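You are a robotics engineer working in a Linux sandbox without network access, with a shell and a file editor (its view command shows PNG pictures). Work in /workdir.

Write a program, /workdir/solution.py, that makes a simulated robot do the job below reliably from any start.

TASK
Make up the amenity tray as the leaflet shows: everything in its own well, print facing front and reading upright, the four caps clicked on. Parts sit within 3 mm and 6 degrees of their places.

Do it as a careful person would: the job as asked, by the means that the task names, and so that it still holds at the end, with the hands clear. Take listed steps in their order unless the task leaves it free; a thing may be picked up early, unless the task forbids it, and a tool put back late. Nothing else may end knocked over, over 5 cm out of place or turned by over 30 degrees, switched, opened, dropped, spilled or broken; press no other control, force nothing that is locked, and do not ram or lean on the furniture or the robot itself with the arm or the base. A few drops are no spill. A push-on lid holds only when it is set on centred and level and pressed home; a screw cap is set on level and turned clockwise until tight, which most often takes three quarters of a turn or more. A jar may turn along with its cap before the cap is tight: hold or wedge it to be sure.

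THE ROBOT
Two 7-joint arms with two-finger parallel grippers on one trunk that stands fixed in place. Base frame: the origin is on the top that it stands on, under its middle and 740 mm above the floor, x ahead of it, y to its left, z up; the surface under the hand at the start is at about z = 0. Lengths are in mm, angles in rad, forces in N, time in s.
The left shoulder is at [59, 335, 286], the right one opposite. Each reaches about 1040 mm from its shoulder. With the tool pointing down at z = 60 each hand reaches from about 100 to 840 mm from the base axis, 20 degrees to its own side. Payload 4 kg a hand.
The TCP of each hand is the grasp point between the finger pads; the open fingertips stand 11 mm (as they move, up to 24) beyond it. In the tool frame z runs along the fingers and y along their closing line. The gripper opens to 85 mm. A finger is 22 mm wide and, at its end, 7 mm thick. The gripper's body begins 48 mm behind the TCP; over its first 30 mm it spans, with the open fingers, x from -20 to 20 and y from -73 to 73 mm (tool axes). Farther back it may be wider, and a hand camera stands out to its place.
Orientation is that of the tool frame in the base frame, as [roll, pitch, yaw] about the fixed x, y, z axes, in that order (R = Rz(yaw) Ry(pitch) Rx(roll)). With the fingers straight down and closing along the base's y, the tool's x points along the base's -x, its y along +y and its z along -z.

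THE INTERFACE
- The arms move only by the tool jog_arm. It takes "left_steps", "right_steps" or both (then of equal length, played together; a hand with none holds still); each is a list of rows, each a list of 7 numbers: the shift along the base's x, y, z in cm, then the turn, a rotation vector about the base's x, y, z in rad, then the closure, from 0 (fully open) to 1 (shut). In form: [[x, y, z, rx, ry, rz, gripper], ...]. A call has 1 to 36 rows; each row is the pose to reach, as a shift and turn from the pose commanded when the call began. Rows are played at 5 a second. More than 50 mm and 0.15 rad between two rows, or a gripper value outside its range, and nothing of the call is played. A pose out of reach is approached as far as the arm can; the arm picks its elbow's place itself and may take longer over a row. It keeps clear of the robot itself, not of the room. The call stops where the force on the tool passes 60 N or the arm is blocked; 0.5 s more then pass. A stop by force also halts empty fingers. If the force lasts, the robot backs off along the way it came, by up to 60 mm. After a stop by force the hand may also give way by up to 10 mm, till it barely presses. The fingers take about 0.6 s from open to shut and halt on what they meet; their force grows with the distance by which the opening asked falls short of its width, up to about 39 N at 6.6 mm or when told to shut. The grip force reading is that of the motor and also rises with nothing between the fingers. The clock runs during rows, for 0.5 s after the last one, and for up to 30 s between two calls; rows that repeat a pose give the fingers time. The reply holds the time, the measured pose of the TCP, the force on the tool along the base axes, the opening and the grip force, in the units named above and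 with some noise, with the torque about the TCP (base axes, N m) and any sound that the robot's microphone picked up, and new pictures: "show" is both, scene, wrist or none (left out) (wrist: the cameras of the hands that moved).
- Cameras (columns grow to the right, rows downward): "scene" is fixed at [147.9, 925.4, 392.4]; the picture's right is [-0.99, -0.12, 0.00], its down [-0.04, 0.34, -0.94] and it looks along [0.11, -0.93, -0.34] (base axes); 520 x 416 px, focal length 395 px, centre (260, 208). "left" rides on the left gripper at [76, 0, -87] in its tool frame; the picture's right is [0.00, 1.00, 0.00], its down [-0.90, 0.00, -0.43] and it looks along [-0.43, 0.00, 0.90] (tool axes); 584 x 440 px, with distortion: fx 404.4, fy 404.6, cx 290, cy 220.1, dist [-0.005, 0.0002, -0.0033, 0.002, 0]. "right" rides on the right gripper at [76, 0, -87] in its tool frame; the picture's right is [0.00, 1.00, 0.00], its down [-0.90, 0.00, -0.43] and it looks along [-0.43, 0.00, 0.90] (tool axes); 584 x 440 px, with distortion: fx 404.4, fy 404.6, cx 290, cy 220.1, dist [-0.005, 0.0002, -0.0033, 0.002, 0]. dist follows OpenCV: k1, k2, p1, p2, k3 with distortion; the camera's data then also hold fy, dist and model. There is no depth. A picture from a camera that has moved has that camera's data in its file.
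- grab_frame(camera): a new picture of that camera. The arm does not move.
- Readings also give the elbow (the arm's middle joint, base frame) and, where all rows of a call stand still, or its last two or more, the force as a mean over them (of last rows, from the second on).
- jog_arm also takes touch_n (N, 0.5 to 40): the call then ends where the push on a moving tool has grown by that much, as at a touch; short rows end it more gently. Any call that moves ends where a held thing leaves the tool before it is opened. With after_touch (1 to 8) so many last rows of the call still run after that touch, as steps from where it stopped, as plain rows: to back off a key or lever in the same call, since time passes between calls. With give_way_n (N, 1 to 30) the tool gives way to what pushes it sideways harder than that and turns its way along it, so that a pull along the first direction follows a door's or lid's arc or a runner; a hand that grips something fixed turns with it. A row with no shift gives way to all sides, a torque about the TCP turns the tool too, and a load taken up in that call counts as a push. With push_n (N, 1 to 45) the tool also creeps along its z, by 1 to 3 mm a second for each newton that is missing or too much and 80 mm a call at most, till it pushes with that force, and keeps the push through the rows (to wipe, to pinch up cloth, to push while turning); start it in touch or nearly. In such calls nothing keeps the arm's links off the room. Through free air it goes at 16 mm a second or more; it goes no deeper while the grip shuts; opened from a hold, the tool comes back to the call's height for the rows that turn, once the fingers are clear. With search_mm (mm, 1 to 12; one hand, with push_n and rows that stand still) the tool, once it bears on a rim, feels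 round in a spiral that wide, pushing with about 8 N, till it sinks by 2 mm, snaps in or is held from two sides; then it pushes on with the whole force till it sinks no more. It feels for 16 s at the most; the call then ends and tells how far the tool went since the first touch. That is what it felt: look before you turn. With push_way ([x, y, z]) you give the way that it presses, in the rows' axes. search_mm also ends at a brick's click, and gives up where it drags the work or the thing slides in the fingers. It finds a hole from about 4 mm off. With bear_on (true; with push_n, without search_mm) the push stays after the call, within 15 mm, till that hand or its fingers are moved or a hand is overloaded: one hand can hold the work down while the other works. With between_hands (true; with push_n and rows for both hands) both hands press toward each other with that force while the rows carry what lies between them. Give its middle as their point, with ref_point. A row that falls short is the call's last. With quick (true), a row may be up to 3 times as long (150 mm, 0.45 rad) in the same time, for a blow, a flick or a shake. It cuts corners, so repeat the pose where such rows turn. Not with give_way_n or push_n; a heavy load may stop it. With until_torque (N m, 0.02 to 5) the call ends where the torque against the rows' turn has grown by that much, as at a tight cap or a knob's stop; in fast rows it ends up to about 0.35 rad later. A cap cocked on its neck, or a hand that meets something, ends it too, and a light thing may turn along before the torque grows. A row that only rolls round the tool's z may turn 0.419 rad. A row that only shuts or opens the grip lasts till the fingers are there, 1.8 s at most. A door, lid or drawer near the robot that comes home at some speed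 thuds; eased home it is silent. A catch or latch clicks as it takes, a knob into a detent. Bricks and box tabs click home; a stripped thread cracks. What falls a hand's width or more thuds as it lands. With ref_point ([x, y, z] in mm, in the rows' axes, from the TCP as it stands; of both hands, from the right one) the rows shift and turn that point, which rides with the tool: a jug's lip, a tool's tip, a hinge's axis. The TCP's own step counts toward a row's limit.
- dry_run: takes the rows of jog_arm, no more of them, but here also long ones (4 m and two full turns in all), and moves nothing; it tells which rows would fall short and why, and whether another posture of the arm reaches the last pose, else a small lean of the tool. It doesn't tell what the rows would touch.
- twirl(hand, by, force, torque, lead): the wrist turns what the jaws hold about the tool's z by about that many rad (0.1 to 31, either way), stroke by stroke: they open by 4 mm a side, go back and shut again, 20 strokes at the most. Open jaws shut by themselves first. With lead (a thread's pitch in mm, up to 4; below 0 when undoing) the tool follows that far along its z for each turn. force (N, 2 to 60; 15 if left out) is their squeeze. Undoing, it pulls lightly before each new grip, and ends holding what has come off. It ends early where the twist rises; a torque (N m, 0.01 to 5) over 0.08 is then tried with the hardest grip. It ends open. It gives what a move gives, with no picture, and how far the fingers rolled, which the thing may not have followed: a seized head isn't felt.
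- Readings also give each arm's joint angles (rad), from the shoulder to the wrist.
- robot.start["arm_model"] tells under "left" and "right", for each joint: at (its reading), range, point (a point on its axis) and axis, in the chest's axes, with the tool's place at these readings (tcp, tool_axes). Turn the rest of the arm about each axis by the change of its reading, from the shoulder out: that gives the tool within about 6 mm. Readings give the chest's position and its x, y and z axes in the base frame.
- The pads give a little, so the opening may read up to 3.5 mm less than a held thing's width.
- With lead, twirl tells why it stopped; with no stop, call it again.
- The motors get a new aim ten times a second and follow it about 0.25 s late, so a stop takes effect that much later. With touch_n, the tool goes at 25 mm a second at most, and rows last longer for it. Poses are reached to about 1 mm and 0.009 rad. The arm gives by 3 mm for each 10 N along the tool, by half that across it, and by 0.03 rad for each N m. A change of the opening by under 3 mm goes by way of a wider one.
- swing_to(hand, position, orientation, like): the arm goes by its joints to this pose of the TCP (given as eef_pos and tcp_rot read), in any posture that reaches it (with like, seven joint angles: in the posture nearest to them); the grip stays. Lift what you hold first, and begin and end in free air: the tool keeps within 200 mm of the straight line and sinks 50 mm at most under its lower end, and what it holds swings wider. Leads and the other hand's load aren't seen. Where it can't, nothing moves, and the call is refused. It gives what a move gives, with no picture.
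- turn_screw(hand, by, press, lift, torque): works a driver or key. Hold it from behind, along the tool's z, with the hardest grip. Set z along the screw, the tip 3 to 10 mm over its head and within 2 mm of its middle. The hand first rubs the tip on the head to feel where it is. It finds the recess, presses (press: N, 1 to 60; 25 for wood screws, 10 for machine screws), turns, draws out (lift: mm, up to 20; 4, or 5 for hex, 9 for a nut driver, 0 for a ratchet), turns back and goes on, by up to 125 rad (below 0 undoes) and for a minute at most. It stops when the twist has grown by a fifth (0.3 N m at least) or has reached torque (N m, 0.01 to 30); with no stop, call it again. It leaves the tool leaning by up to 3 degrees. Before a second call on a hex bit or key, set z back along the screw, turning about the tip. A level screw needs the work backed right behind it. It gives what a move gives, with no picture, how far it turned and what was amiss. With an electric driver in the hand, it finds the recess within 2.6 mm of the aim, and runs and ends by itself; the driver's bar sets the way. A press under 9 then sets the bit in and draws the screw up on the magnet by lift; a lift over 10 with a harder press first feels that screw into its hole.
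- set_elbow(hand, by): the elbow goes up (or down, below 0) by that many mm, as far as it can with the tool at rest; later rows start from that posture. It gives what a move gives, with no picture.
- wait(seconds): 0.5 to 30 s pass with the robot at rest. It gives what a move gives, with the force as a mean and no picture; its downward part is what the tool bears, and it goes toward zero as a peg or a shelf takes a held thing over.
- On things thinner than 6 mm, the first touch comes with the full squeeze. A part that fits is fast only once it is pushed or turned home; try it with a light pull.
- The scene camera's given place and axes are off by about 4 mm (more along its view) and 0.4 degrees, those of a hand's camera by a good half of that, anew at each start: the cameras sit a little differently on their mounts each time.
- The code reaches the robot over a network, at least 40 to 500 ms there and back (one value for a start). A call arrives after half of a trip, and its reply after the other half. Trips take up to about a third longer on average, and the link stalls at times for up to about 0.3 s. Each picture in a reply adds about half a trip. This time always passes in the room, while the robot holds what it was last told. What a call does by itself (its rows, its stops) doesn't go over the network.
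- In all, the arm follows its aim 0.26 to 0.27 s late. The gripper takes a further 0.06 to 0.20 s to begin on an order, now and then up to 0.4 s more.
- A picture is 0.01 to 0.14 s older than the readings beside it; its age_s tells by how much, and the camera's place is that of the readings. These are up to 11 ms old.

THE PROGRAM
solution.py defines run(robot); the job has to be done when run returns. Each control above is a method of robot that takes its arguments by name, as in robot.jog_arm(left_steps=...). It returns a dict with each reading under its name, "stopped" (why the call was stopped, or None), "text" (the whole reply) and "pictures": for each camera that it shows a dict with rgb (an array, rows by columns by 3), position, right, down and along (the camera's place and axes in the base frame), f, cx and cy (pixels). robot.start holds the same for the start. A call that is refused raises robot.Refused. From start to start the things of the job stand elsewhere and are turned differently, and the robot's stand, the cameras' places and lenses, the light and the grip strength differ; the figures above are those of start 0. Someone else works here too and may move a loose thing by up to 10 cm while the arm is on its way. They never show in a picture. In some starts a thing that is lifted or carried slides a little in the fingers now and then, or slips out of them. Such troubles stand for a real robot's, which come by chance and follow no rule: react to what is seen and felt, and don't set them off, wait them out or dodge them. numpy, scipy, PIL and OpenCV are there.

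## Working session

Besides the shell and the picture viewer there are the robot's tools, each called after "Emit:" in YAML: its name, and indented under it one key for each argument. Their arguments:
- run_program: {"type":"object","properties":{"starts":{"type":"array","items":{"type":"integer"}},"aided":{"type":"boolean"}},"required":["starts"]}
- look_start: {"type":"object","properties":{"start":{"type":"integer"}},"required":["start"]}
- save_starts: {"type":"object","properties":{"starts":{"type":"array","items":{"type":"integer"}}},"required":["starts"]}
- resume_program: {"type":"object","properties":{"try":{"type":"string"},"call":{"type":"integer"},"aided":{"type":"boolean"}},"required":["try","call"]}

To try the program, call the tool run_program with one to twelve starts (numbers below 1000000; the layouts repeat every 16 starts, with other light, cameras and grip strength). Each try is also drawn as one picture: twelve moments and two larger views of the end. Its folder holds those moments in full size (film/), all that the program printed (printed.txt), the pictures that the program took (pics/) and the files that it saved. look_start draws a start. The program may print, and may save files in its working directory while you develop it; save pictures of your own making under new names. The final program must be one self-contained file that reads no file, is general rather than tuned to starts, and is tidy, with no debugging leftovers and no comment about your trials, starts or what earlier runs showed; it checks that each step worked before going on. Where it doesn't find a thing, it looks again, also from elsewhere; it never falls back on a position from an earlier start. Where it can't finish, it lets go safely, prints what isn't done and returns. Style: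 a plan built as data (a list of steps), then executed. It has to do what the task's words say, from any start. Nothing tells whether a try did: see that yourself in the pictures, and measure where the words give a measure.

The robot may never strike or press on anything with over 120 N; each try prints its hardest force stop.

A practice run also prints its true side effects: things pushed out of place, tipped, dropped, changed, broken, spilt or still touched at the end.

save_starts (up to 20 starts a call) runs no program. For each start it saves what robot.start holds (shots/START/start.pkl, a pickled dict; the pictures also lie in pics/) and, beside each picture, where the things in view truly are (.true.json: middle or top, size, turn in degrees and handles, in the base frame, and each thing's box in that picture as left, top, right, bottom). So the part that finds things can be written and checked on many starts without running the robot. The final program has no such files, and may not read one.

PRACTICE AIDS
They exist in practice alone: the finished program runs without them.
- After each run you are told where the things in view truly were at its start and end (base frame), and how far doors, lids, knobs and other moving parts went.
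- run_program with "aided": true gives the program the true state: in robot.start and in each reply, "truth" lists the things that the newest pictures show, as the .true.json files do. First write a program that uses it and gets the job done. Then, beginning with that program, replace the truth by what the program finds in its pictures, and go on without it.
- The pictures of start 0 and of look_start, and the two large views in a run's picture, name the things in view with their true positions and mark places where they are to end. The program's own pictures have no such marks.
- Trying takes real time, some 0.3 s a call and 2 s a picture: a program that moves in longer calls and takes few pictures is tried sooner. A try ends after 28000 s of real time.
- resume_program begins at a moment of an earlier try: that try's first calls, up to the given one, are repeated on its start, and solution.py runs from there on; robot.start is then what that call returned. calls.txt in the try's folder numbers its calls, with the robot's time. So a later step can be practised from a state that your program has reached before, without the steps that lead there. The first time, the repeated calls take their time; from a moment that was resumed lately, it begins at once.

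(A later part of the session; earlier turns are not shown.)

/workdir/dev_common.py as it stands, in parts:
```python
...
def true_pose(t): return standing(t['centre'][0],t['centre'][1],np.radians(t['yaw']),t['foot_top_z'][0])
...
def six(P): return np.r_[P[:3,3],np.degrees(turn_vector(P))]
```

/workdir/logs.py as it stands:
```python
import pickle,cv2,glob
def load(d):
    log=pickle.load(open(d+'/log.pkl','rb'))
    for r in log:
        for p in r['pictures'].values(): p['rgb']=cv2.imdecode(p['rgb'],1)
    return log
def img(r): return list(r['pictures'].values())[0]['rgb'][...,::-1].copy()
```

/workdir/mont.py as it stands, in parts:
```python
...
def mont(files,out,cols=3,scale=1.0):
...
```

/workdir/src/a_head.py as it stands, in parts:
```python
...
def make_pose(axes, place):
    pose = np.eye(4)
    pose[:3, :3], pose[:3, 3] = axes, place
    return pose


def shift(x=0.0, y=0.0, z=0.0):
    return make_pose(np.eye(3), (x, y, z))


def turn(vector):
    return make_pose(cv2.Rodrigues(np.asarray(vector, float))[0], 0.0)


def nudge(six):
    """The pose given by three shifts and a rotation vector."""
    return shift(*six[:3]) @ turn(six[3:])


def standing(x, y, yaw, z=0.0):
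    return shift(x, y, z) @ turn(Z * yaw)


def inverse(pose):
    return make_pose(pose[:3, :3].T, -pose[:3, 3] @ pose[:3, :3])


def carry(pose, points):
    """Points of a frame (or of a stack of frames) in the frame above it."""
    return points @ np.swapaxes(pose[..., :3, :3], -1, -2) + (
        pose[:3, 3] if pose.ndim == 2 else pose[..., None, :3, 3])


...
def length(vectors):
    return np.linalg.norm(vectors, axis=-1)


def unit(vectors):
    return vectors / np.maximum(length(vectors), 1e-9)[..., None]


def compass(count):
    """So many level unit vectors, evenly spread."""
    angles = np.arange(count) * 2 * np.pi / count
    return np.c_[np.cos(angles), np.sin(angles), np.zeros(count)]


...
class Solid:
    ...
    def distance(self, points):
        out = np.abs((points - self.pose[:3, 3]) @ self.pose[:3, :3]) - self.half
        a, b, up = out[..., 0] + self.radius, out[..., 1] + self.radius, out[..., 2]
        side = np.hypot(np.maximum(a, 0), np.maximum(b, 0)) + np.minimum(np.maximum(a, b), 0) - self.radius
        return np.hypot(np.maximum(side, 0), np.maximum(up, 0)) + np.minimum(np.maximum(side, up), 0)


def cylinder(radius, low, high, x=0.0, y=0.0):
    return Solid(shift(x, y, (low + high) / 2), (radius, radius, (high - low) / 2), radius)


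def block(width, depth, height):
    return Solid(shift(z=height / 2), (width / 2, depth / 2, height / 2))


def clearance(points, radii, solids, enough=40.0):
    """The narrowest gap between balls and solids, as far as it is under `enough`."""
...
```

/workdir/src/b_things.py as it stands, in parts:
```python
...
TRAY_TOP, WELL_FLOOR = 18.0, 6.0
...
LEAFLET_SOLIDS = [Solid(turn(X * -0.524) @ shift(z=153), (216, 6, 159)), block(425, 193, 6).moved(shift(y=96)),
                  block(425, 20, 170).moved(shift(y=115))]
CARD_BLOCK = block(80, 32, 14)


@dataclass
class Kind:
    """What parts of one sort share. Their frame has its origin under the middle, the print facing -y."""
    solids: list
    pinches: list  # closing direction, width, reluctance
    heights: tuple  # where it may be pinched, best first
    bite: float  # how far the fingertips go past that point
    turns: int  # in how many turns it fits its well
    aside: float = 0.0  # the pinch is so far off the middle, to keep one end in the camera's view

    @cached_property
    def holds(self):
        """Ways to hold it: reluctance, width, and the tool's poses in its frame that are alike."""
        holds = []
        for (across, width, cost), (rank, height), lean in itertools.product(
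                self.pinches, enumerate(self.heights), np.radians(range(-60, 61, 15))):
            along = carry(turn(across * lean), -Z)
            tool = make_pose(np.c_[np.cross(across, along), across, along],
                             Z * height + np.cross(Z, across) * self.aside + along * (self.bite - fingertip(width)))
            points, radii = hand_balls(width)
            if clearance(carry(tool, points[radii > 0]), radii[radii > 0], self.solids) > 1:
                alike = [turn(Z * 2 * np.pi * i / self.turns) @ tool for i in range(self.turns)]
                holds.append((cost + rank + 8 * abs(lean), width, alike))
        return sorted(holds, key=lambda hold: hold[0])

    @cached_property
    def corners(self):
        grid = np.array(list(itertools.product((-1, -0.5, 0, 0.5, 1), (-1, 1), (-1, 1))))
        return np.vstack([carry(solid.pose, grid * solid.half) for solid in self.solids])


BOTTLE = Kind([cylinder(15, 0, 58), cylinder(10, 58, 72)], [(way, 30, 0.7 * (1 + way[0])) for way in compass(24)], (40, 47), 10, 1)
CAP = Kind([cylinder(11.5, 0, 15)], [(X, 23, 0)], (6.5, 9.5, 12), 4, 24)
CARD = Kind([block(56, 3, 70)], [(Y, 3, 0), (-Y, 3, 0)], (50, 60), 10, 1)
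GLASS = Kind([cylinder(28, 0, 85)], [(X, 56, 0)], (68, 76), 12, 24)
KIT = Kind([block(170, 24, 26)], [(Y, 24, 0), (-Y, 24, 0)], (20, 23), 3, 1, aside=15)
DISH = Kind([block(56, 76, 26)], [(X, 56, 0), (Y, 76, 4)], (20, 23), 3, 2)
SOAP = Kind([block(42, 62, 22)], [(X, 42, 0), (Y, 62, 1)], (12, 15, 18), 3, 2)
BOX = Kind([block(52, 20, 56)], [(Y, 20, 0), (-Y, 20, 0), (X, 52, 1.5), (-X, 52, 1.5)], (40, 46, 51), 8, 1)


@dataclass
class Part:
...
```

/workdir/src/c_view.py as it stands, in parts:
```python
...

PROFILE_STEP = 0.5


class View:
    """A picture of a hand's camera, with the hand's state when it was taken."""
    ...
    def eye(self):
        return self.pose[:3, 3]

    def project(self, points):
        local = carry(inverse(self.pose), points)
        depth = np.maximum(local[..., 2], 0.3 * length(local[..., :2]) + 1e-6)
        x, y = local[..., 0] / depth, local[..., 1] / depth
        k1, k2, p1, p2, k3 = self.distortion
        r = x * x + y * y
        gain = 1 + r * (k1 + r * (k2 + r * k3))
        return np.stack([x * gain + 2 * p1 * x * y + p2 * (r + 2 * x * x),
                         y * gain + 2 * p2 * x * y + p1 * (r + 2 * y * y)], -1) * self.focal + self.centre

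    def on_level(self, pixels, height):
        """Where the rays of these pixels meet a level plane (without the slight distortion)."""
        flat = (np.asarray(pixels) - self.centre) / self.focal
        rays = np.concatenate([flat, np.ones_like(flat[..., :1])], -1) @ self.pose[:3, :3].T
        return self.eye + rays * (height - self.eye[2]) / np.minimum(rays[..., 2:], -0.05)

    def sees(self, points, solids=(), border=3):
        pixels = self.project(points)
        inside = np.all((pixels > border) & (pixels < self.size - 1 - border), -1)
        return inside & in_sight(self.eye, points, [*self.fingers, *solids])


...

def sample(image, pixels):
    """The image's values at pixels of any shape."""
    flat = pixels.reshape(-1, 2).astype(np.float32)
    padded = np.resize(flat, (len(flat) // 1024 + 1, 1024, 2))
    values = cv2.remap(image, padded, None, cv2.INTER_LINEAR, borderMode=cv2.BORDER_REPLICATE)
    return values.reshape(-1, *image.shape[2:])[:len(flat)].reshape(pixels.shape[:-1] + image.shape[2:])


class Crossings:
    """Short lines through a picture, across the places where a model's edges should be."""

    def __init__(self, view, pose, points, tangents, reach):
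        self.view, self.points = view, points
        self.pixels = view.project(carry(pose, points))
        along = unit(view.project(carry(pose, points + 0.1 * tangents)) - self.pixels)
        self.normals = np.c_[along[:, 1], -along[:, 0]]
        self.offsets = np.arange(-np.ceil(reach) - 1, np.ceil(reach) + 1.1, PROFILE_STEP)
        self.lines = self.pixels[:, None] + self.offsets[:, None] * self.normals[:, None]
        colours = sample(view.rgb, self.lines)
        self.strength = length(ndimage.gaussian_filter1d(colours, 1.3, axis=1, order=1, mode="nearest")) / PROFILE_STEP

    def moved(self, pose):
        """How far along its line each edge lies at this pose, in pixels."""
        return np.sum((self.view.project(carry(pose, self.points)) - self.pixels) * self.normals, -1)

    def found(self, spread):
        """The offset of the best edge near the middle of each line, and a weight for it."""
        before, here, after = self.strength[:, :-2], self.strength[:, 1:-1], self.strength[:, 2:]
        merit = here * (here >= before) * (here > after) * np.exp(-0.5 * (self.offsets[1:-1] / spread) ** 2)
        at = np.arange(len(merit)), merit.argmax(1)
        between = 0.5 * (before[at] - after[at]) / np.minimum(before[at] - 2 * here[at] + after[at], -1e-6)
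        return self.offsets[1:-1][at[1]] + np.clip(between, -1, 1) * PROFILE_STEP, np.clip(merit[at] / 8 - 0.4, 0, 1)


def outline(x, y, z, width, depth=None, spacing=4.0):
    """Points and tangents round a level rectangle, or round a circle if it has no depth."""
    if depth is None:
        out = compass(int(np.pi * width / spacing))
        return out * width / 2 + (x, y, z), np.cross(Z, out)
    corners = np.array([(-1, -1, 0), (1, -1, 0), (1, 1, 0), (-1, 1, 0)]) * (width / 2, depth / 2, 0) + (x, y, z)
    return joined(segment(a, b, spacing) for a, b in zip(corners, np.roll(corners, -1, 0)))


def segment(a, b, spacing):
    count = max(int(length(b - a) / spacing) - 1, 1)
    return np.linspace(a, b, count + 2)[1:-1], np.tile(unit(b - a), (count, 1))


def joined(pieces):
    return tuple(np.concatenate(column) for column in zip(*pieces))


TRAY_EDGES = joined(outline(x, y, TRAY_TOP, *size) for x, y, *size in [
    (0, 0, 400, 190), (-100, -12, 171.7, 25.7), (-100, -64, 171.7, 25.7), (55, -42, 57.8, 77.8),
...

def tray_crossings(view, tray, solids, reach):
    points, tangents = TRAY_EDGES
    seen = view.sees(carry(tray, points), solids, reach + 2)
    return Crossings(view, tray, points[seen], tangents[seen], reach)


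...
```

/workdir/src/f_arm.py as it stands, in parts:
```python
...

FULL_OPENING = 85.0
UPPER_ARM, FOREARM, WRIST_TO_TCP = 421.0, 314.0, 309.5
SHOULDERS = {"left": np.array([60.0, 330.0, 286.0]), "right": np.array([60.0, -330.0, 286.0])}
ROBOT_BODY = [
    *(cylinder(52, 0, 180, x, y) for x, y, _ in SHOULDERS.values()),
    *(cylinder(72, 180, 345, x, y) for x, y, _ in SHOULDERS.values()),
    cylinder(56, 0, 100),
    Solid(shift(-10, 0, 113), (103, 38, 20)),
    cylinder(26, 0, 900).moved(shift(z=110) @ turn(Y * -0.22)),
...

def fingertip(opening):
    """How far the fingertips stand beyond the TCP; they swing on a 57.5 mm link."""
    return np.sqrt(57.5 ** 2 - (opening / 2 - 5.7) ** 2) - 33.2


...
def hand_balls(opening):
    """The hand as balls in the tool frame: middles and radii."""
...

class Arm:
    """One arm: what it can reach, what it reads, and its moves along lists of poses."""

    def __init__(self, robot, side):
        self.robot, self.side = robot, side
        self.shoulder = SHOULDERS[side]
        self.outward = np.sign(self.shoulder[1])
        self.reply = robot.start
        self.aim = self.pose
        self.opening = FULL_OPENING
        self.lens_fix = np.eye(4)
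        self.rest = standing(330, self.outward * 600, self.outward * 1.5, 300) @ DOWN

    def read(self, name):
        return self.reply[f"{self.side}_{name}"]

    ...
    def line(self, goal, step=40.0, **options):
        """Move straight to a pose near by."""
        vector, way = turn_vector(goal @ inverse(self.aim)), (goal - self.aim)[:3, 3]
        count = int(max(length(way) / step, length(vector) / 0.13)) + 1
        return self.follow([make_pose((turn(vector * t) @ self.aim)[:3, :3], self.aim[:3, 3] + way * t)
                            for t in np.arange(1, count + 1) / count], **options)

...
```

View /workdir/v/m.png

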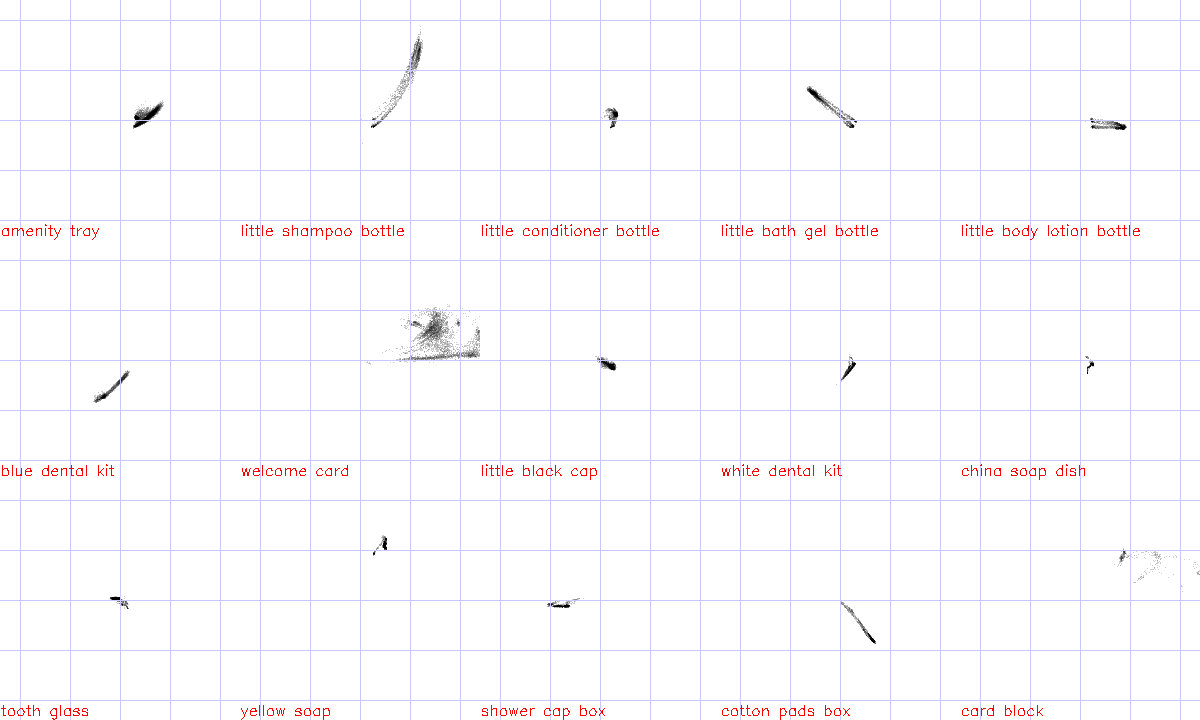

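```bash
cd /workdir; cat > /tmp/col.py <<'E'
import sys; sys.path.insert(0,'.')
from logs import *
from mont import mont
exec(''.join(open(f).read() for f in ['src/a_head.py','src/b_things.py','src/c_view.py','src/f_arm.py','dev_common.py']))
class R: pass
ims=[]
for d in sorted(glob.glob('runs/007*')):
    log=load(d)
    for r in log[1:]:
        R.start=r; side=list(r['pictures'])[0]; v=View(Arm(R,side))
        l=np.log(cv2.GaussianBlur(v.rgb,(0,0),1.)+10); F=np.dstack([l[...,0]-l[...,1],l[...,2]-l[...,1],l.mean(2)])
        m=(F[...,0]+F[...,1]<-.13)&(F[...,0]+F[...,1]>-.45)&(F[...,0]<-.0)&(F[...,2]>4)
        F-=np.median(F[m],0)
        for t in r['truth']:
            c=np.array([t['centre']])
            if 'glass' in t['name'] and v.sees(c,border=30)[0]:
                q=tuple(v.project(c)[0]); cr=lambda im:cv2.getRectSubPix(im,(110,110),q)
                g=lambda x:cv2.cvtColor(np.clip(x,0,255).astype(np.uint8),8)
                ims.append(np.hstack([cr(img(r)),cr(g(200+F[...,0]*2500)),cr(g(200+F[...,2]*400))]))
mont(ims,'v/m.png',4)
E
python3 /tmp/col.py
```

```text
(no output)
```

View /workdir/v/m.png

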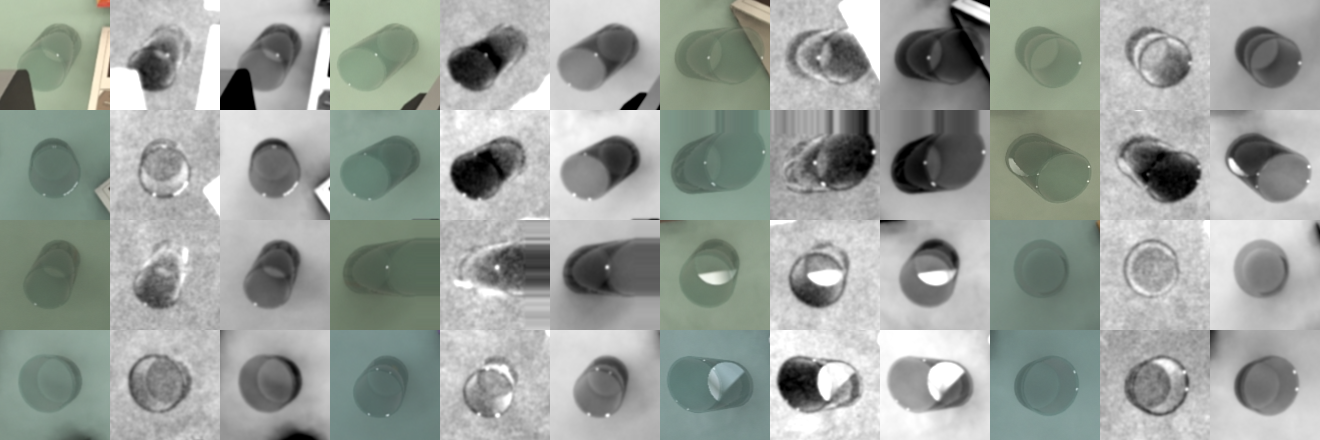

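```bash
cd /workdir; cat > /tmp/b.py <<'E'
import sys; sys.path.insert(0,'.')
from logs import *
from mont import mont
exec(''.join(open(f).read() for f in ['src/a_head.py','src/b_things.py','src/c_view.py','src/f_arm.py','dev_common.py']))
class R: pass
def view(r):
    R.start=r; side=list(r['pictures'])[0]; v=View(Arm(R,side))
    f={'left':[-0.5,-0.98,-1.61,0.03,0.26,0.01],'right':[0.3,1.2,-0.66,-0.09,-0.19,0.05]}[side]
    v.arm.lens_fix=nudge(np.r_[f[:3],np.radians(f[3:])]); return v
def grid(v,fn,ar,br,S,step):
    a,b=np.meshgrid(np.arange(ar[0]*S,ar[1]*S)/S,np.arange(br[1]*S,br[0]*S,-1)/S)
    im=sample(v.rgb,v.project(fn(a,b)))[...,::-1].astype(np.uint8).copy(); g=im.copy()
    for x in range(ar[0],ar[1],step): X_=int((x-ar[0])*S); cv2.line(g,(X_,0),(X_,9999),(0,0,255)); cv2.putText(im,str(x),(X_,12),0,.35,(0,0,255))
    for y in range(br[0],br[1],step): Y_=int((br[1]-y)*S); cv2.line(g,(0,Y_),(9999,Y_),(0,0,255)); cv2.putText(im,str(y),(0,Y_),0,.35,(0,0,255))
    return cv2.addWeighted(im,.85,g,.15,0)
out=pickle.load(open('runs/003_start2/out.pkl','rb')); log=load('runs/006_start2')
ims=[]
v=view(out[2]); c=np.array([477.9,-13.5,0]); side=unit(np.cross(Z,v.eye-c))
ims.append(grid(v,lambda a,b:c+a[...,None]*side+b[...,None]*Z,(-25,25),(-10,85),7,5))
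def wrapf(P): return lambda a,b:carry(P,np.stack([15*np.sin(a/15),-15*np.cos(a/15),b],-1))
ims.append(grid(v,wrapf(standing(*c[:2],np.radians(-87))),(-25,25),(-10,85),7,5))
for name in ('shampoo',):
    r=[r for r in log if r['tag']==name]; v=view(r[1]); c=v.tool[:3,3]*[1,1,0]; side=unit(np.cross(Z,v.eye-c))
    ims.append(grid(v,lambda a,b:c+a[...,None]*side+b[...,None]*Z,(-25,25),(-10,85),7,5))
    ims.append(grid(v,wrapf(standing(304,151,np.radians(33))),(-25,25),(-10,85),7,5))
    ims.append(grid(view(r[0]),wrapf(standing(304,151,np.radians(33))),(-25,25),(-10,85),7,5))
mont(ims,'v/m.png',5)
E
python3 /tmp/b.py
```

```text
(no output)
```

View /workdir/v/m.png

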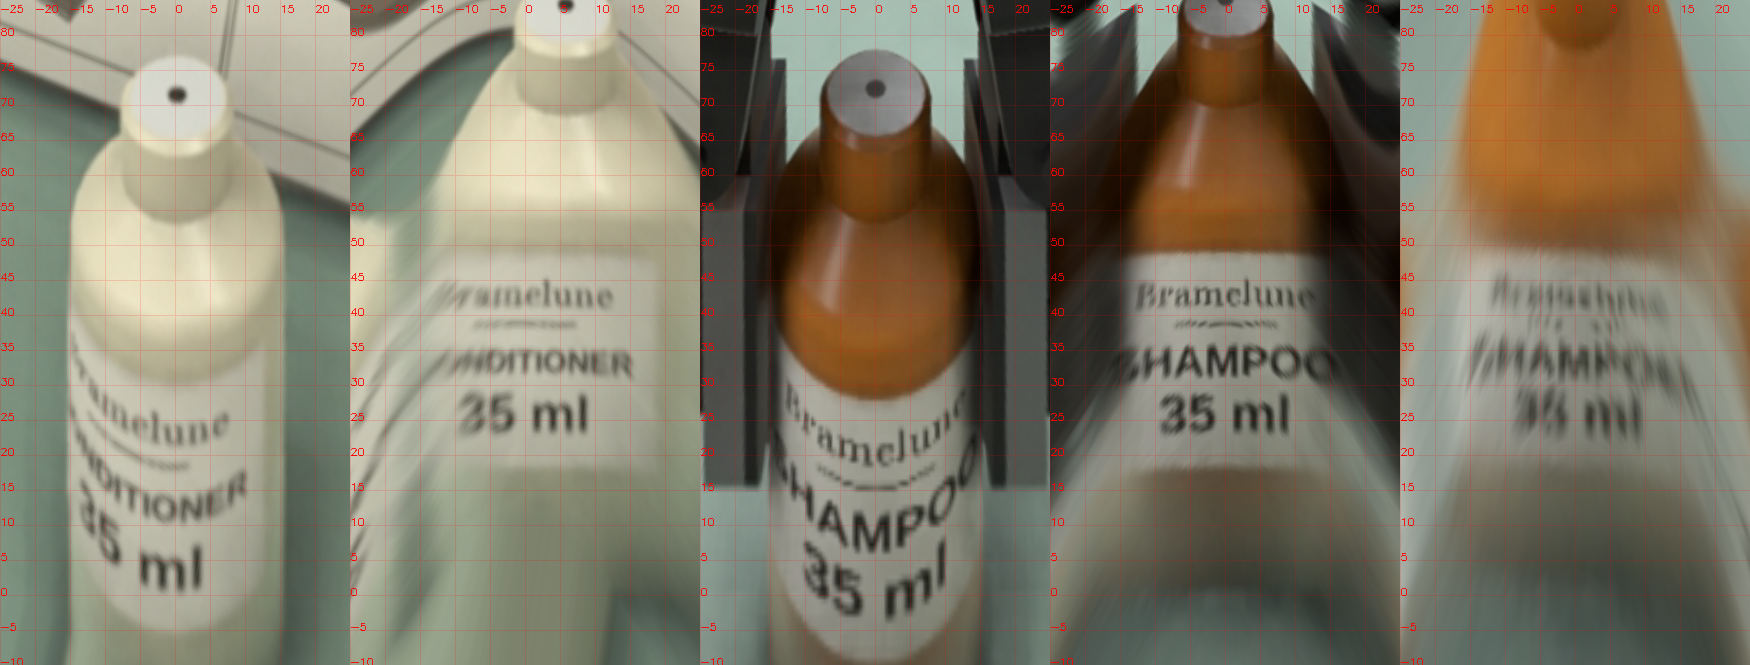

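```bash
cd /workdir
cd src; python3 - <<'E'
s=open('b_things.py').read()
i=s.index('@dataclass\nclass Kind'); 
s=s[:i]+'''class Shape:
    """A surface through level rings (half width, half depth, corner radius, height), kept as its edges."""

    def __init__(self, rings, spacing=3.0):
        wide, deep, radius, _ = np.max(rings, 0)
        arc = np.linspace(0, np.pi / 2, int(radius / 2) + 4 if radius else 1)
        grid = np.array([[(sx * (w - r) + r * np.cos(a), sy * (d - r) + r * np.sin(a), z)
                          for i, (sx, sy) in enumerate(((1, 1), (-1, 1), (-1, -1), (1, -1)))
                          for a in (arc[:-1] if radius == wide else arc) + i * np.pi / 2] for w, d, r, z in rings])
        onward = np.roll(grid, -1, 1)
        sides = unit(np.cross((onward - grid)[:-1], grid[1:] - grid[:-1]))
        faces = np.concatenate([[np.tile(-Z, (grid.shape[1], 1))], sides, [np.tile(Z, (grid.shape[1], 1))]])
        edges = [(grid[i, j], onward[i, j], faces[i + 1, j], faces[i, j]) for i, j in np.ndindex(grid.shape[:2])]
        edges += [(grid[i, j], grid[i + 1, j], sides[i, j - 1], sides[i, j]) for i, j in np.ndindex(sides.shape[:2])]
        self.points, self.tangents, self.left, self.right = joined(
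            np.broadcast_arrays(*segment(a, b, spacing), left, right) for a, b, left, right in edges)
        self.sharp = np.sum(self.left * self.right, 1) < 0.55
        self.vertices = grid.reshape(-1, 3)
        self.size = np.array([2 * wide, 2 * deep, grid[..., 2].max()])
        self.middle = Z * self.size[2] / 2
        self.round = radius == wide

    def edges(self, eye):
        """Points and tangents of the edges seen from a place in its frame, and which of them are its outline."""
        left, right = (np.sum(face * (eye - self.points), 1) > 0 for face in (self.left, self.right))
        keep = (left != right) | (self.sharp & left)
        return self.points[keep], (self.tangents * np.where(left, -1, 1)[:, None])[keep], (left != right)[keep]


def turned_shape(*profile):
    return Shape([(radius, radius, radius, height) for radius, height in profile])


def box_shape(width, depth, height):
    return Shape([(width / 2, depth / 2, 0, 0), (width / 2, depth / 2, 0, height)], spacing=min(3, depth / 3))


@dataclass(eq=False)
class Kind:
    """What parts of one sort share. Their frame has its origin under the middle, the print facing -y."""
    shape: Shape
    solids: list
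    pinches: list  # closing direction, width, reluctance
    heights: tuple  # where it may be pinched, best first
    bite: float  # how far the fingertips go past that point
    turns: int = 1  # in how many turns it fits its place
    sink: float = TRAY_TOP - WELL_FLOOR  # how deep it goes into or over what takes it
    aside: float = 0.0  # the pinch is so far off the middle, to keep one end in the camera's view

    @cached_property
    def holds(self):
        """Ways to hold it: reluctance, width, and the tool's poses in its frame that are alike."""
        holds = []
        for (across, width, cost), (rank, height), lean in itertools.product(
                self.pinches, enumerate(self.heights), np.radians(range(-60, 61, 15))):
            along = carry(turn(across * lean), -Z)
            tool = make_pose(np.c_[np.cross(across, along), across, along],
                             Z * height + np.cross(Z, across) * self.aside + along * (self.bite - fingertip(width)))
            points, radii = hand_balls(width)
            if clearance(carry(tool, points[radii > 0]), radii[radii > 0], self.solids) > 1:
                alike = [turn(Z * 2 * np.pi * i / self.turns) @ tool for i in range(self.turns)]
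                holds.append((cost + rank + 8 * abs(lean), width, alike))
        return sorted(holds, key=lambda hold: hold[0])


BOTTLE = Kind(turned_shape((14.3, 0), (15, 1), (15, 54), (7.6, 62), (7.9, 70.5), (7, 72)),
              [cylinder(15, 0, 57), cylinder(8, 57, 72)],
              [(way, 30, 1 + way[0]) for way in compass(24)], (40, 47), 10)
CAP = Kind(turned_shape((11.4, 0), (11.4, 15)), [cylinder(11.5, 0, 15)], [(X, 23, 0)], (6.5, 9.5, 12), 4, turns=24, sink=10)
CARD = Kind(box_shape(56, 3, 70), [block(56, 3, 70)], [(Y, 3, 0), (-Y, 3, 0)], (50, 60), 10)
GLASS = Kind(turned_shape((27.8, 0), (27.8, 85)), [cylinder(28, 0, 85)], [(X, 56, 0)], (68, 76), 12, turns=24)
KIT = Kind(box_shape(170, 24, 26), [block(170, 24, 26)], [(Y, 24, 0), (-Y, 24, 0)], (17.5, 20.5, 23), 3, aside=15)
DISH = Kind(Shape([(28, 38, 3, 0), (28, 38, 3, 25.5)]), [block(56, 76, 26)], [(X, 56, 0), (Y, 76, 4)], (17.5, 20.5, 23), 3, turns=2)
SOAP = Kind(Shape([(19, 29, 1, 0), (21, 31, 3, 2), (21, 31, 3, 20), (19, 29, 1, 22)]), [block(42, 62, 22)],
            [(X, 42, 0), (Y, 62, 1)], (12, 15, 18, 21), 3, turns=2, sink=8)
BOX = Kind(box_shape(52, 20, 56), [block(52, 20, 56)], [(Y, 20, 0), (-Y, 20, 0), (X, 52, 1.5), (-X, 52, 1.5)], (40, 46, 51), 8)


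@dataclass(eq=False)
class Part:
    """A step of the plan, and what is known of its part so far."""
    name: str
    kind: Kind
    colour: str
    place: np.ndarray  # its pose on the tray
    rests_on: str = "tray"
    pose: np.ndarray = None
    seen_in: "View" = None
    print_seen: bool = False
    placed: bool = False

    @property
    def middle(self):
        return carry(self.pose, self.kind.shape.middle)

    @property
    def solids(self):
        return [] if self.pose is None else [solid.moved(self.pose) for solid in self.kind.solids]


def make_plan():
    """The leaflet's steps in their order."""
    bottles = [("shampoo", "orange", -170), ("conditioner", "cream", -124),
               ("bath gel", "green", -78), ("body lotion", "pink", -32)]
    return [
        *(Part(name, BOTTLE, colour, shift(x, 58, WELL_FLOOR)) for name, colour, x in bottles),
        *(Part(f"cap of the {name}", CAP, "black", shift(x, 58, WELL_FLOOR + 62), name) for name, _, x in bottles),
        Part("welcome card", CARD, "red", shift(20, 66, WELL_FLOOR)),
        Part("left glass", GLASS, "glass", shift(85, 50, WELL_FLOOR)),
        Part("right glass", GLASS, "glass", shift(157, 50, WELL_FLOOR)),
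        Part("blue dental kit", KIT, "blue", shift(-100, -12, WELL_FLOOR)),
        Part("white dental kit", KIT, "white", shift(-100, -64, WELL_FLOOR)),
        Part("soap dish", DISH, "white", shift(55, -42, WELL_FLOOR)),
        Part("yellow soap", SOAP, "yellow", shift(55, -42, WELL_FLOOR + 18), "soap dish"),
        Part("shower cap box", BOX, "teal", shift(150, -18, WELL_FLOOR)),
        Part("cotton pads box", BOX, "purple", shift(150, -68, WELL_FLOOR)),
    ]


'''
f=open('f_arm.py').read()
a=f.index('def fingertip'); b=f.index('class Arm')
hand=f[a:b]; f=f[:a]+f[b:]
open('f_arm.py','w').write(f.replace('FULL_OPENING = 85.0\n','').replace("        self.lens_fix = np.eye(4)\n","        self.lens_fix = np.eye(4)\n        self.colour_cast = np.zeros(2)\n"))
v=open('c_view.py').read()
a=v.index('def outline'); b=v.index('TRAY_EDGES'); c=v.index('def tray_crossings')
h=open('a_head.py').read()+v[a:b]+'# ------------------------------------------------------------------ the hand\n\nFULL_OPENING = 85.0\n\n\n'+hand
open('a_head.py','w').write(h)
s=s.replace('CARD_BLOCK = block(80, 32, 14)\n','CARD_BLOCK = block(80, 32, 14)\n'+'''WELLS = [*((x, 58, 31.7) for x in (-170, -124, -78, -32)), (20, 66, 57.3, 3.5), (85, 50, 57.7), (157, 50, 57.7),
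         (-100, -12, 171.7, 25.7), (-100, -64, 171.7, 25.7), (55, -42, 57.8, 77.8),
         (150, -18, 53.7, 21.7), (150, -68, 53.7, 21.7)]  # x, y, then diameter or width and depth
TRAY_EDGES = joined(outline(x, y, TRAY_TOP, *size) for x, y, *size in [(0, 0, 400, 190), *WELLS])
TRAY = block(400, 190, TRAY_TOP)
''')
open('b_things.py','w').write(s)
v=v[:a]+v[c:]
a=v.index('class Crossings'); c=v.index('def tray_crossings')
tray=v[c:]
v=v[:a].replace('PROFILE_STEP = 0.5\n','''# Colours as the logarithms of red and of blue over green, with white at zero.
TINTS = {
    "table": [(-0.125, -0.055), (-0.19, -0.07)], "neutral": [(0, 0.01)], "cream": [(0.025, -0.11)],
    "wood": [(0.12, -0.07), (0.24, -0.16)], "block": [(0.33, -0.46)],
    "orange": [(0.43, -0.62), (0.5, -0.9)], "green": [(-0.3, -0.25), (-0.5, -0.38)], "pink": [(0.3, 0.02)],
    "red": [(0.85, -0.08)], "blue": [(-0.3, 0.3)], "yellow": [(0.1, -0.52)], "teal": [(-0.52, 0)], "purple": [(0.18, 0.31)],
}
''').replace('''    def project(self''','''    @cached_property
    def logs(self):
        """Each pixel's tint as the camera gives it, and the logarithm of its brightness."""
        logs = np.log(cv2.GaussianBlur(self.rgb, (0, 0), 0.7) + 10)
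        return logs[..., ::2] - logs[..., 1:2], logs.mean(2)

    @cached_property
    def colours(self):
        """For each colour's name, where the picture has it."""
        tint, light = self.logs
        red, blue = (tint[..., i] - np.float32(self.arm.colour_cast[i]) for i in (0, 1))
        nearest = np.argmin([np.min([(red - r) ** 2 + (blue - b) ** 2 for r, b in tints], 0) for tints in TINTS.values()], 0)
        found = {name: nearest == i for i, name in enumerate(TINTS)}
        light = light - (np.median(light[found["table"]]) if found["table"].mean() > 0.05 else 5.1)
        plain = found["neutral"] | found["cream"]
        found["black"] = (plain | found["table"]) & (light < -0.75) | found["neutral"] & (light < -0.25)
        found["white"] = found["neutral"] & (light > -0.45)
        found["paper"] = plain & (light > -0.2)
        found["table"] &= light > -0.75
        return {name: mask.astype(np.float32) for name, mask in found.items()}

    @cached_property
    def open_field(self):
        """Where the picture shows neither the fingers nor its own border."""
        mask = np.zeros(self.size[::-1], np.float32)
        mask[2:-2, 2:-2] = 1
        for solid in self.fingers:
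            corners = np.array(list(itertools.product((-1, 1), repeat=3))) * solid.half
            fill_hull(mask, self.project(carry(solid.pose, corners)), 0)
        return mask

    def project(self''').replace('''def sample(image''','''def fill_hull(mask, pixels, value=1):
    cv2.fillConvexPoly(mask, cv2.convexHull(np.round(pixels * 8).astype(np.int32)), value, shift=3)
    return mask


def colour_cast(views):
    """How far a camera's tints are off, told by the commonest pale green in its pictures: the table's."""
    tints = np.concatenate([view.logs[0][view.logs[1] > 4.2][::7] for view in views])
    tints = tints[(tints.sum(1) < -0.12) & (tints.sum(1) > -0.3)]
    middle = np.median(tints, 0)
    for _ in range(5):
        middle = np.median(tints[length(tints - middle) < np.percentile(length(tints - middle), 50)], 0)
    return middle - TINTS["table"][0]


def sample(image''')
open('c_view.py','w').write(v)
open('d_fit.py','w').write('''# ------------------------------------------------------------------ fitting edges

PROFILE_STEP = 0.5


class Crossings:
    """Short lines through a picture, across the places where a model's edges should be."""

    def __init__(self, view, pose, points, tangents, reach):
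        self.view, self.points = view, points
        self.pixels = view.project(carry(pose, points))
        along = unit(view.project(carry(pose, points + 0.1 * tangents)) - self.pixels)
        self.normals = np.c_[along[:, 1], -along[:, 0]]
        self.offsets = np.arange(-np.ceil(reach) - 1, np.ceil(reach) + 1.1, PROFILE_STEP)
        self.lines = self.pixels[:, None] + self.offsets[:, None] * self.normals[:, None]
        colours = np.mean([sample(view.rgb, self.lines + along[:, None] * side) for side in (-1, 0, 1)], 0)
        self.strength = length(ndimage.gaussian_filter1d(colours, 1.3, axis=1, order=1, mode="nearest")) / PROFILE_STEP

    def moved(self, pose):
        """How far along its line each edge lies at this pose, in pixels."""
        return np.sum((self.view.project(carry(pose, self.points)) - self.pixels) * self.normals, -1)

    def found(self, spread, contrast=8.0):
        """The offset of the best edge near the middle of each line, and a weight for it."""
        before, here, after = self.strength[:, :-2], self.strength[:, 1:-1], self.strength[:, 2:]
        peaks = here * (here >= before) * (here > after)
        at = np.arange(len(peaks)), np.argmax(np.sqrt(peaks) * np.exp(-0.5 * (self.offsets[1:-1] / spread) ** 2), 1)
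        between = 0.5 * (before[at] - after[at]) / np.minimum(before[at] - 2 * here[at] + after[at], -1e-6)
        return self.offsets[1:-1][at[1]] + np.clip(between, -1, 1) * PROFILE_STEP, np.clip(peaks[at] / contrast - 0.3, 0, 1)


'''+tray+'''def fit_part(view, part, pose, frame, spread, solids):
    """A part's pose by its edges, and the share of its outline that is found there.

    It may be off the given pose by about `spread`: three shifts and three turns in `frame`.
    """
    spread = np.asarray(spread, float)
    basis = np.diag(spread)[spread > 0]
    contrast = 2.5 if part.kind is GLASS else 5.0
    scatter = np.random.default_rng(0).normal(size=(1500, len(basis)))
    scatter[0] = 0

    def pose_at(numbers):
        return frame @ nudge(numbers @ basis) @ inverse(frame) @ pose

    def cross(numbers, reach):
        now = pose_at(numbers)
        points, tangents, is_outline = part.kind.shape.edges(carry(inverse(now), view.eye))
        seen = view.sees(carry(now, points), solids)
        crossings = Crossings(view, now, points[seen], tangents[seen], reach)
        slopes = np.array([crossings.moved(pose_at(numbers + 0.01 * way)) * 100 for way in np.eye(len(basis))])
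        return crossings, slopes, is_outline[seen]

    numbers = np.zeros(len(basis))
    _, slopes, is_outline = cross(numbers, 1)
    if is_outline.sum() < 10:
        return pose, 0.0
    pixels = np.percentile(length(slopes.T), 90)
    for scale in (1.0, 0.3):
        crossings, slopes, is_outline = cross(numbers, 2.5 * scale * pixels + 2)
        merit = np.tanh(crossings.strength / (2 * contrast))
        if part.colour in view.colours:
            inside = sample(view.colours[part.colour], crossings.lines)
            merit -= is_outline[:, None] * 5 * ndimage.gaussian_filter1d(inside, 3, axis=1, order=1, mode="nearest")
        step = np.zeros(len(basis))
        for width in scale * np.array([1.0, 0.4, 0.15]):
            blurred = ndimage.gaussian_filter1d(merit, 1 + 0.25 * width * pixels, axis=1, mode="constant")
            trials = step + scatter * width
            at = np.clip(np.round((trials @ slopes - crossings.offsets[0]) / PROFILE_STEP), 0, merit.shape[1] - 1)
            total = blurred[np.arange(len(merit)), at.astype(int)].sum(1)
            step = trials[np.argmax(total * (1 - 0.02 * length(numbers + trials) ** 2))]
        numbers = numbers + step
    for reach in (3, 2):
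        crossings, slopes, is_outline = cross(numbers, reach)
        offset, weight = crossings.found(0.6 * reach, contrast)
        for _ in range(5):
            trust = weight / (1 + (offset / (0.3 * reach)) ** 2)
            step = np.linalg.solve((slopes * trust) @ slopes.T + np.eye(len(basis)), (slopes * trust) @ offset - numbers)
            numbers, offset = numbers + step, offset - step @ slopes
    return pose_at(numbers), np.sum(is_outline * weight * (np.abs(offset) < 1.2)) / max(is_outline.sum(), 15)


def fit_resting(view, part, pose, solids, slack=4.0):
    """As fit_part, for a part that can only have slid on what it rests on."""
    shape = part.kind.shape
    spin = 0 if shape.round and abs(pose[2, 2]) > 0.99 else slack / length(shape.size)
    return fit_part(view, part, pose, shift(*carry(pose, shape.middle)), (slack, slack, 0, 0, 0, spin), solids)


''')
E
cat > e_find.py <<'E'
# ------------------------------------------------------------------ finding things

CELL = 4.0
MAP_CELLS = np.stack(np.meshgrid(np.arange(-100, 900, CELL), np.arange(-1000, 1000, CELL), [0.0], indexing="ij"), -1)[:, :, 0]


def colour_maps(views, names, height):
    """For each cell of the map, the share of the views that show each of these colours there."""
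    sums, count = np.zeros((len(names), *MAP_CELLS.shape[:2]), np.float32), 1e-3
    for view in views:
        pixels = view.project(MAP_CELLS + Z * height)
        seen = sample(view.open_field, pixels)
        sums += [sample(view.colours[name], pixels) * seen for name in names]
        count = count + seen
    return sums / count


def best_match(evidence, pattern, yaws):
    """The standing pose at which a pattern (a function of points in its frame) best matches a map."""
    steps = np.arange(-62, 63) * CELL
    patch = np.stack(np.meshgrid(steps, steps, [0.0], indexing="ij"), -1)[:, :, 0]
    matches = []
    for yaw in yaws:
        kernel = pattern(carry(turn(Z * -yaw), patch)).astype(np.float32)
        match = cv2.filter2D(evidence, -1, kernel / np.abs(kernel).sum(), borderType=cv2.BORDER_CONSTANT)
        matches.append((match.max(), *MAP_CELLS.reshape(-1, 3)[match.argmax(), :2], yaw))
    score, *numbers = max(matches)
    return standing(*numbers), score


def find_tray(views):
    def pattern(points):
        out = TRAY.distance(points + Z * 9)
        wells = np.any([length(points[..., :2] - (x, y)) < size[0] / 2 if len(size) == 1 else
                        np.all(np.abs(points[..., :2] - (x, y)) < np.array(size) / 2, -1) for x, y, *size in WELLS], 0)
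        return np.where((out < 0) & ~wells, 1, -1) * (out < 16)

    wood, table, cream = colour_maps(views, ("wood", "table", "cream"), TRAY_TOP)
    return best_match(wood - table - cream, pattern, np.radians(np.arange(0, 360, 2.5)))


def find_leaflet(views):
    """The middle of the leaflet's foot: a strip of paper with the table before it and beside it."""
    def pattern(points):
        x, y = np.abs(points[..., 0]), points[..., 1]
        return np.where((x < 210) & (y > 0), 1, -1) * (x < 230) * (y > -16) * (y < np.where(x > 190, 50, 16))

    paper, table = colour_maps(views, ("paper", "table"), 8.0)
    return best_match(paper - table, pattern, np.radians(np.arange(-130, -49, 2)))


def find_table(views):
    """The corners of the table top, as a contour in x and y."""
    green = ndimage.binary_opening(colour_maps(views, ["table"], 0.0)[0] > 0.5, iterations=3)
    labels, _ = ndimage.label(green)
    return cv2.convexHull(MAP_CELLS[labels == np.argmax(np.bincount(labels[green]))][:, :2].astype(np.float32))


def blob_guesses(view, part, rests):
    """Poses at which the part, lying in one of these ways, would cover a patch of its colour."""
    shape = part.kind.shape
    own = cv2.morphologyEx(view.colours[part.colour] * view.open_field, cv2.MORPH_OPEN, np.ones((2, 2)))
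    scale = view.focal[0] / view.eye[2]
    mask = cv2.morphologyEx(own, cv2.MORPH_CLOSE, np.ones((int(2 * scale) * 2 + 1,) * 2)).astype(np.uint8)
    for contour in cv2.findContours(mask, cv2.RETR_EXTERNAL, cv2.CHAIN_APPROX_SIMPLE)[0]:
        hull = cv2.convexHull(contour).astype(np.float32)
        area = cv2.contourArea(hull)
        if not 0.1 < area / (np.prod(np.sort(shape.size)[::2]) * scale ** 2) < 30 or area < 40:
            continue
        fits = []
        for rest in rests:
            middle = carry(rest, shape.middle)
            place = view.on_level(centroid(hull), middle[2])
            for yaw in [0] if shape.round and abs(rest[2, 2]) > 0.99 else np.radians(range(0, 360 if shape.round else 180, 6)):
                pose = standing(*place[:2], yaw) @ shift(*-middle[:2]) @ rest
                drawn = cv2.convexHull(view.project(carry(pose, shape.vertices)).astype(np.float32))
                shared = cv2.intersectConvexConvex(drawn + centroid(hull) - centroid(drawn), hull)[0]
                pose = shift(*(place - view.on_level(centroid(drawn), middle[2]))) @ pose
                fits.append((shared / (area + cv2.contourArea(drawn) - shared), pose))
        overlap, pose = max(fits, key=lambda fit: fit[0])
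        if overlap > 0.35:
            yield pose


def centroid(contour):
    moments = cv2.moments(contour)
    return np.float32([moments["m10"], moments["m01"]]) / np.float32(moments["m00"] + 1e-6)


def glass_guesses(view, height):
    """Poses at which a standing glass's faint, darker outline shows on the table."""
    radius, tall = GLASS.shape.size[0] / 2, GLASS.shape.size[2]
    light = cv2.GaussianBlur(view.logs[1], (0, 0), 1.2)
    plain = cv2.erode(view.colours["table"] * view.open_field, np.ones((5, 5)))
    slope = np.dstack(np.gradient(light)[::-1])
    slope *= (plain / np.maximum(length(slope), 0.02))[..., None]
    columns, rows = np.meshgrid(np.arange(0, view.size[0], 3), np.arange(0, view.size[1], 3))
    places = view.on_level(np.dstack([columns, rows]), height + tall / 2) - Z * tall / 2
    score = 0
    for out in compass(24):
        rim_is_outline = (places + out * radius - view.eye) @ out > 0
        points = places + out * radius + Z * tall * rim_is_outline[..., None]
        pixels = view.project(points)
        along = unit(view.project(points + np.cross(out, Z)) - pixels)
        score = score + np.sum(sample(slope, pixels) * along[..., ::-1] * (1, -1), -1) / 24
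    return [shift(*place) for place in places[(score > 0.35) & (score == ndimage.maximum_filter(score, 9))]]


def colour_fit(view, part, pose, solids):
    """The share of the part's colour inside its outline, and the share just outside."""
    shape = part.kind.shape
    points, _, is_outline = shape.edges(carry(inverse(pose), view.eye))
    rim, middle = carry(pose, points[is_outline]), carry(pose, shape.middle)
    sight = unit(middle - view.eye)
    outward = unit(rim - middle - np.outer((rim - middle) @ sight, sight))
    colour = view.colours.get(part.colour, view.colours["table"])
    shares = []
    for spots in (np.vstack([middle + (rim - middle) * t for t in (0.3, 0.55, 0.7, 0.85)]), rim + 7 * outward):
        seen = view.sees(spots, solids)
        shares.append(np.sum(sample(colour, view.project(spots)) * seen) / max(seen.sum(), 0.75 * len(spots)))
    return shares


def sightings(view, part, solids, rests=(np.eye(4),)):
    """The poses at which a view shows a part like this one, each with a mark for how well."""
    found = []
    for guess in glass_guesses(view, 0.0) if part.kind is GLASS else blob_guesses(view, part, rests):
        corners = carry(guess, part.kind.shape.vertices)
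        if view.sees(corners, solids).mean() < 0.7:
            continue
        pose, support = fit_resting(view, part, guess, solids)
        inside, outside = colour_fit(view, part, pose, solids)
        found.append((pose, support, inside, outside))
    return found


E
cd ..; cat > off.py <<'E'
import sys,glob,time
from logs import *
from mont import mont
for f in sorted(glob.glob('/workdir/src/*.py'))+['/workdir/dev_common.py']: exec(compile(open(f).read(),f,'exec'))
class R: pass
def views_of(d):
    log=load(d); R.start=log[0]; arms={s:Arm(R,s) for s in SHOULDERS}; vs=[]
    for r in log[1:]:
        a=arms[list(r['pictures'])[0]]; a.reply=r; v=View(a); v.r=r; v.tag=r['tag']; v.truth=r.get('truth'); v.d=d; vs.append(v)
    for a in arms.values():
        a.colour_cast=colour_cast([v for v in vs if v.arm is a][:5])
        for v in vs:
            if v.arm is a and 'fix' in v.r: a.lens_fix=v.r['fix']
    return vs
def draw(im,v,shape,pose,col=(0,0,255),S=1,o=(0,0)):
    for q in v.project(carry(pose,shape.edges(carry(inverse(pose),v.eye))[0])):
        q=(q-o+.5)*S-.5
        if 0<=q[0]<im.shape[1]-1 and 0<=q[1]<im.shape[0]-1: im[int(q[1]+.5),int(q[0]+.5)]=col
def tname(p): return 'black cap' if p.kind is CAP else 'glass' if p.kind is GLASS else p.name
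E
cat > /tmp/d.py <<'E'
exec(open('off.py').read())
parts=[p for p in make_plan() if p.name not in('right glass',) and (p.kind is not CAP or 'shampoo' in p.name)]
import collections
G=collections.defaultdict(list)
for d in sorted(glob.glob('runs/007*')):
    vs=views_of(d); sv=[v for v in vs if v.tag=='survey']; t0=time.time()
    tray,s=find_tray(sv); lf,s2=find_leaflet(sv); tb=find_table(sv)
    print(d,six(inverse(true_pose(vs[0].truth[0]))@tray)[[0,1,5]],s,six(lf)[[0,1,5]],s2,tb.min(0),tb.max(0),'%.1f'%(time.time()-t0))
    sol=ROBOT_BODY+[s.moved(lf) for s in LEAFLET_SOLIDS]+[TRAY.moved(tray)]; t0=time.time()
    alltr=[t for v in vs for t in v.truth]
    for i,v in enumerate(vs):
        for p in parts:
            tr=list({tuple(t['centre']):true_pose(t) for t in alltr if tname(p) in t['name']}.values())
            f=[x for x in sightings(v,p,sol,[shift(z=3 if p.kind is CARD else 0)]) if cv2.pointPolygonTest(tb,tuple(x[0][:2,3]),True)>20]
            for pose,*q in f:
                e=min(length((pose-t)[:2,3]) for t in tr)
                G[p.name,e<8].append([e,*q])
                if e>8 and q[0]>.4 and p.kind is not CAP: print('  false',i,p.name,pose[:2,3],np.array([e,*q]))
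            for t in tr:
                if v.sees(carry(t,p.kind.shape.vertices),sol).all() and not any(length((x[0]-t)[:2,3])<8 for x in f): print('  miss',i,p.name)
    print('%.2f per view'%((time.time()-t0)/len(vs)))
for k,g in sorted(G.items()): print(k[0],int(k[1]),len(g),np.min(g,0),np.median(g,0),np.max(g,0))
E
PYTHONPATH=. python3 /tmp/d.py
```

```text
Traceback (most recent call last):
  File "/tmp/d.py", line 1, in <module>
    exec(open('off.py').read())
    ~~~~^^^^^^^^^^^^^^^^^^^^^^^
  File "<string>", line 2, in <module>
  File "/workdir/logs.py", line 1, in <module>
    import pickle,cv2,glob
ModuleNotFoundError: No module named 'cv2'
```

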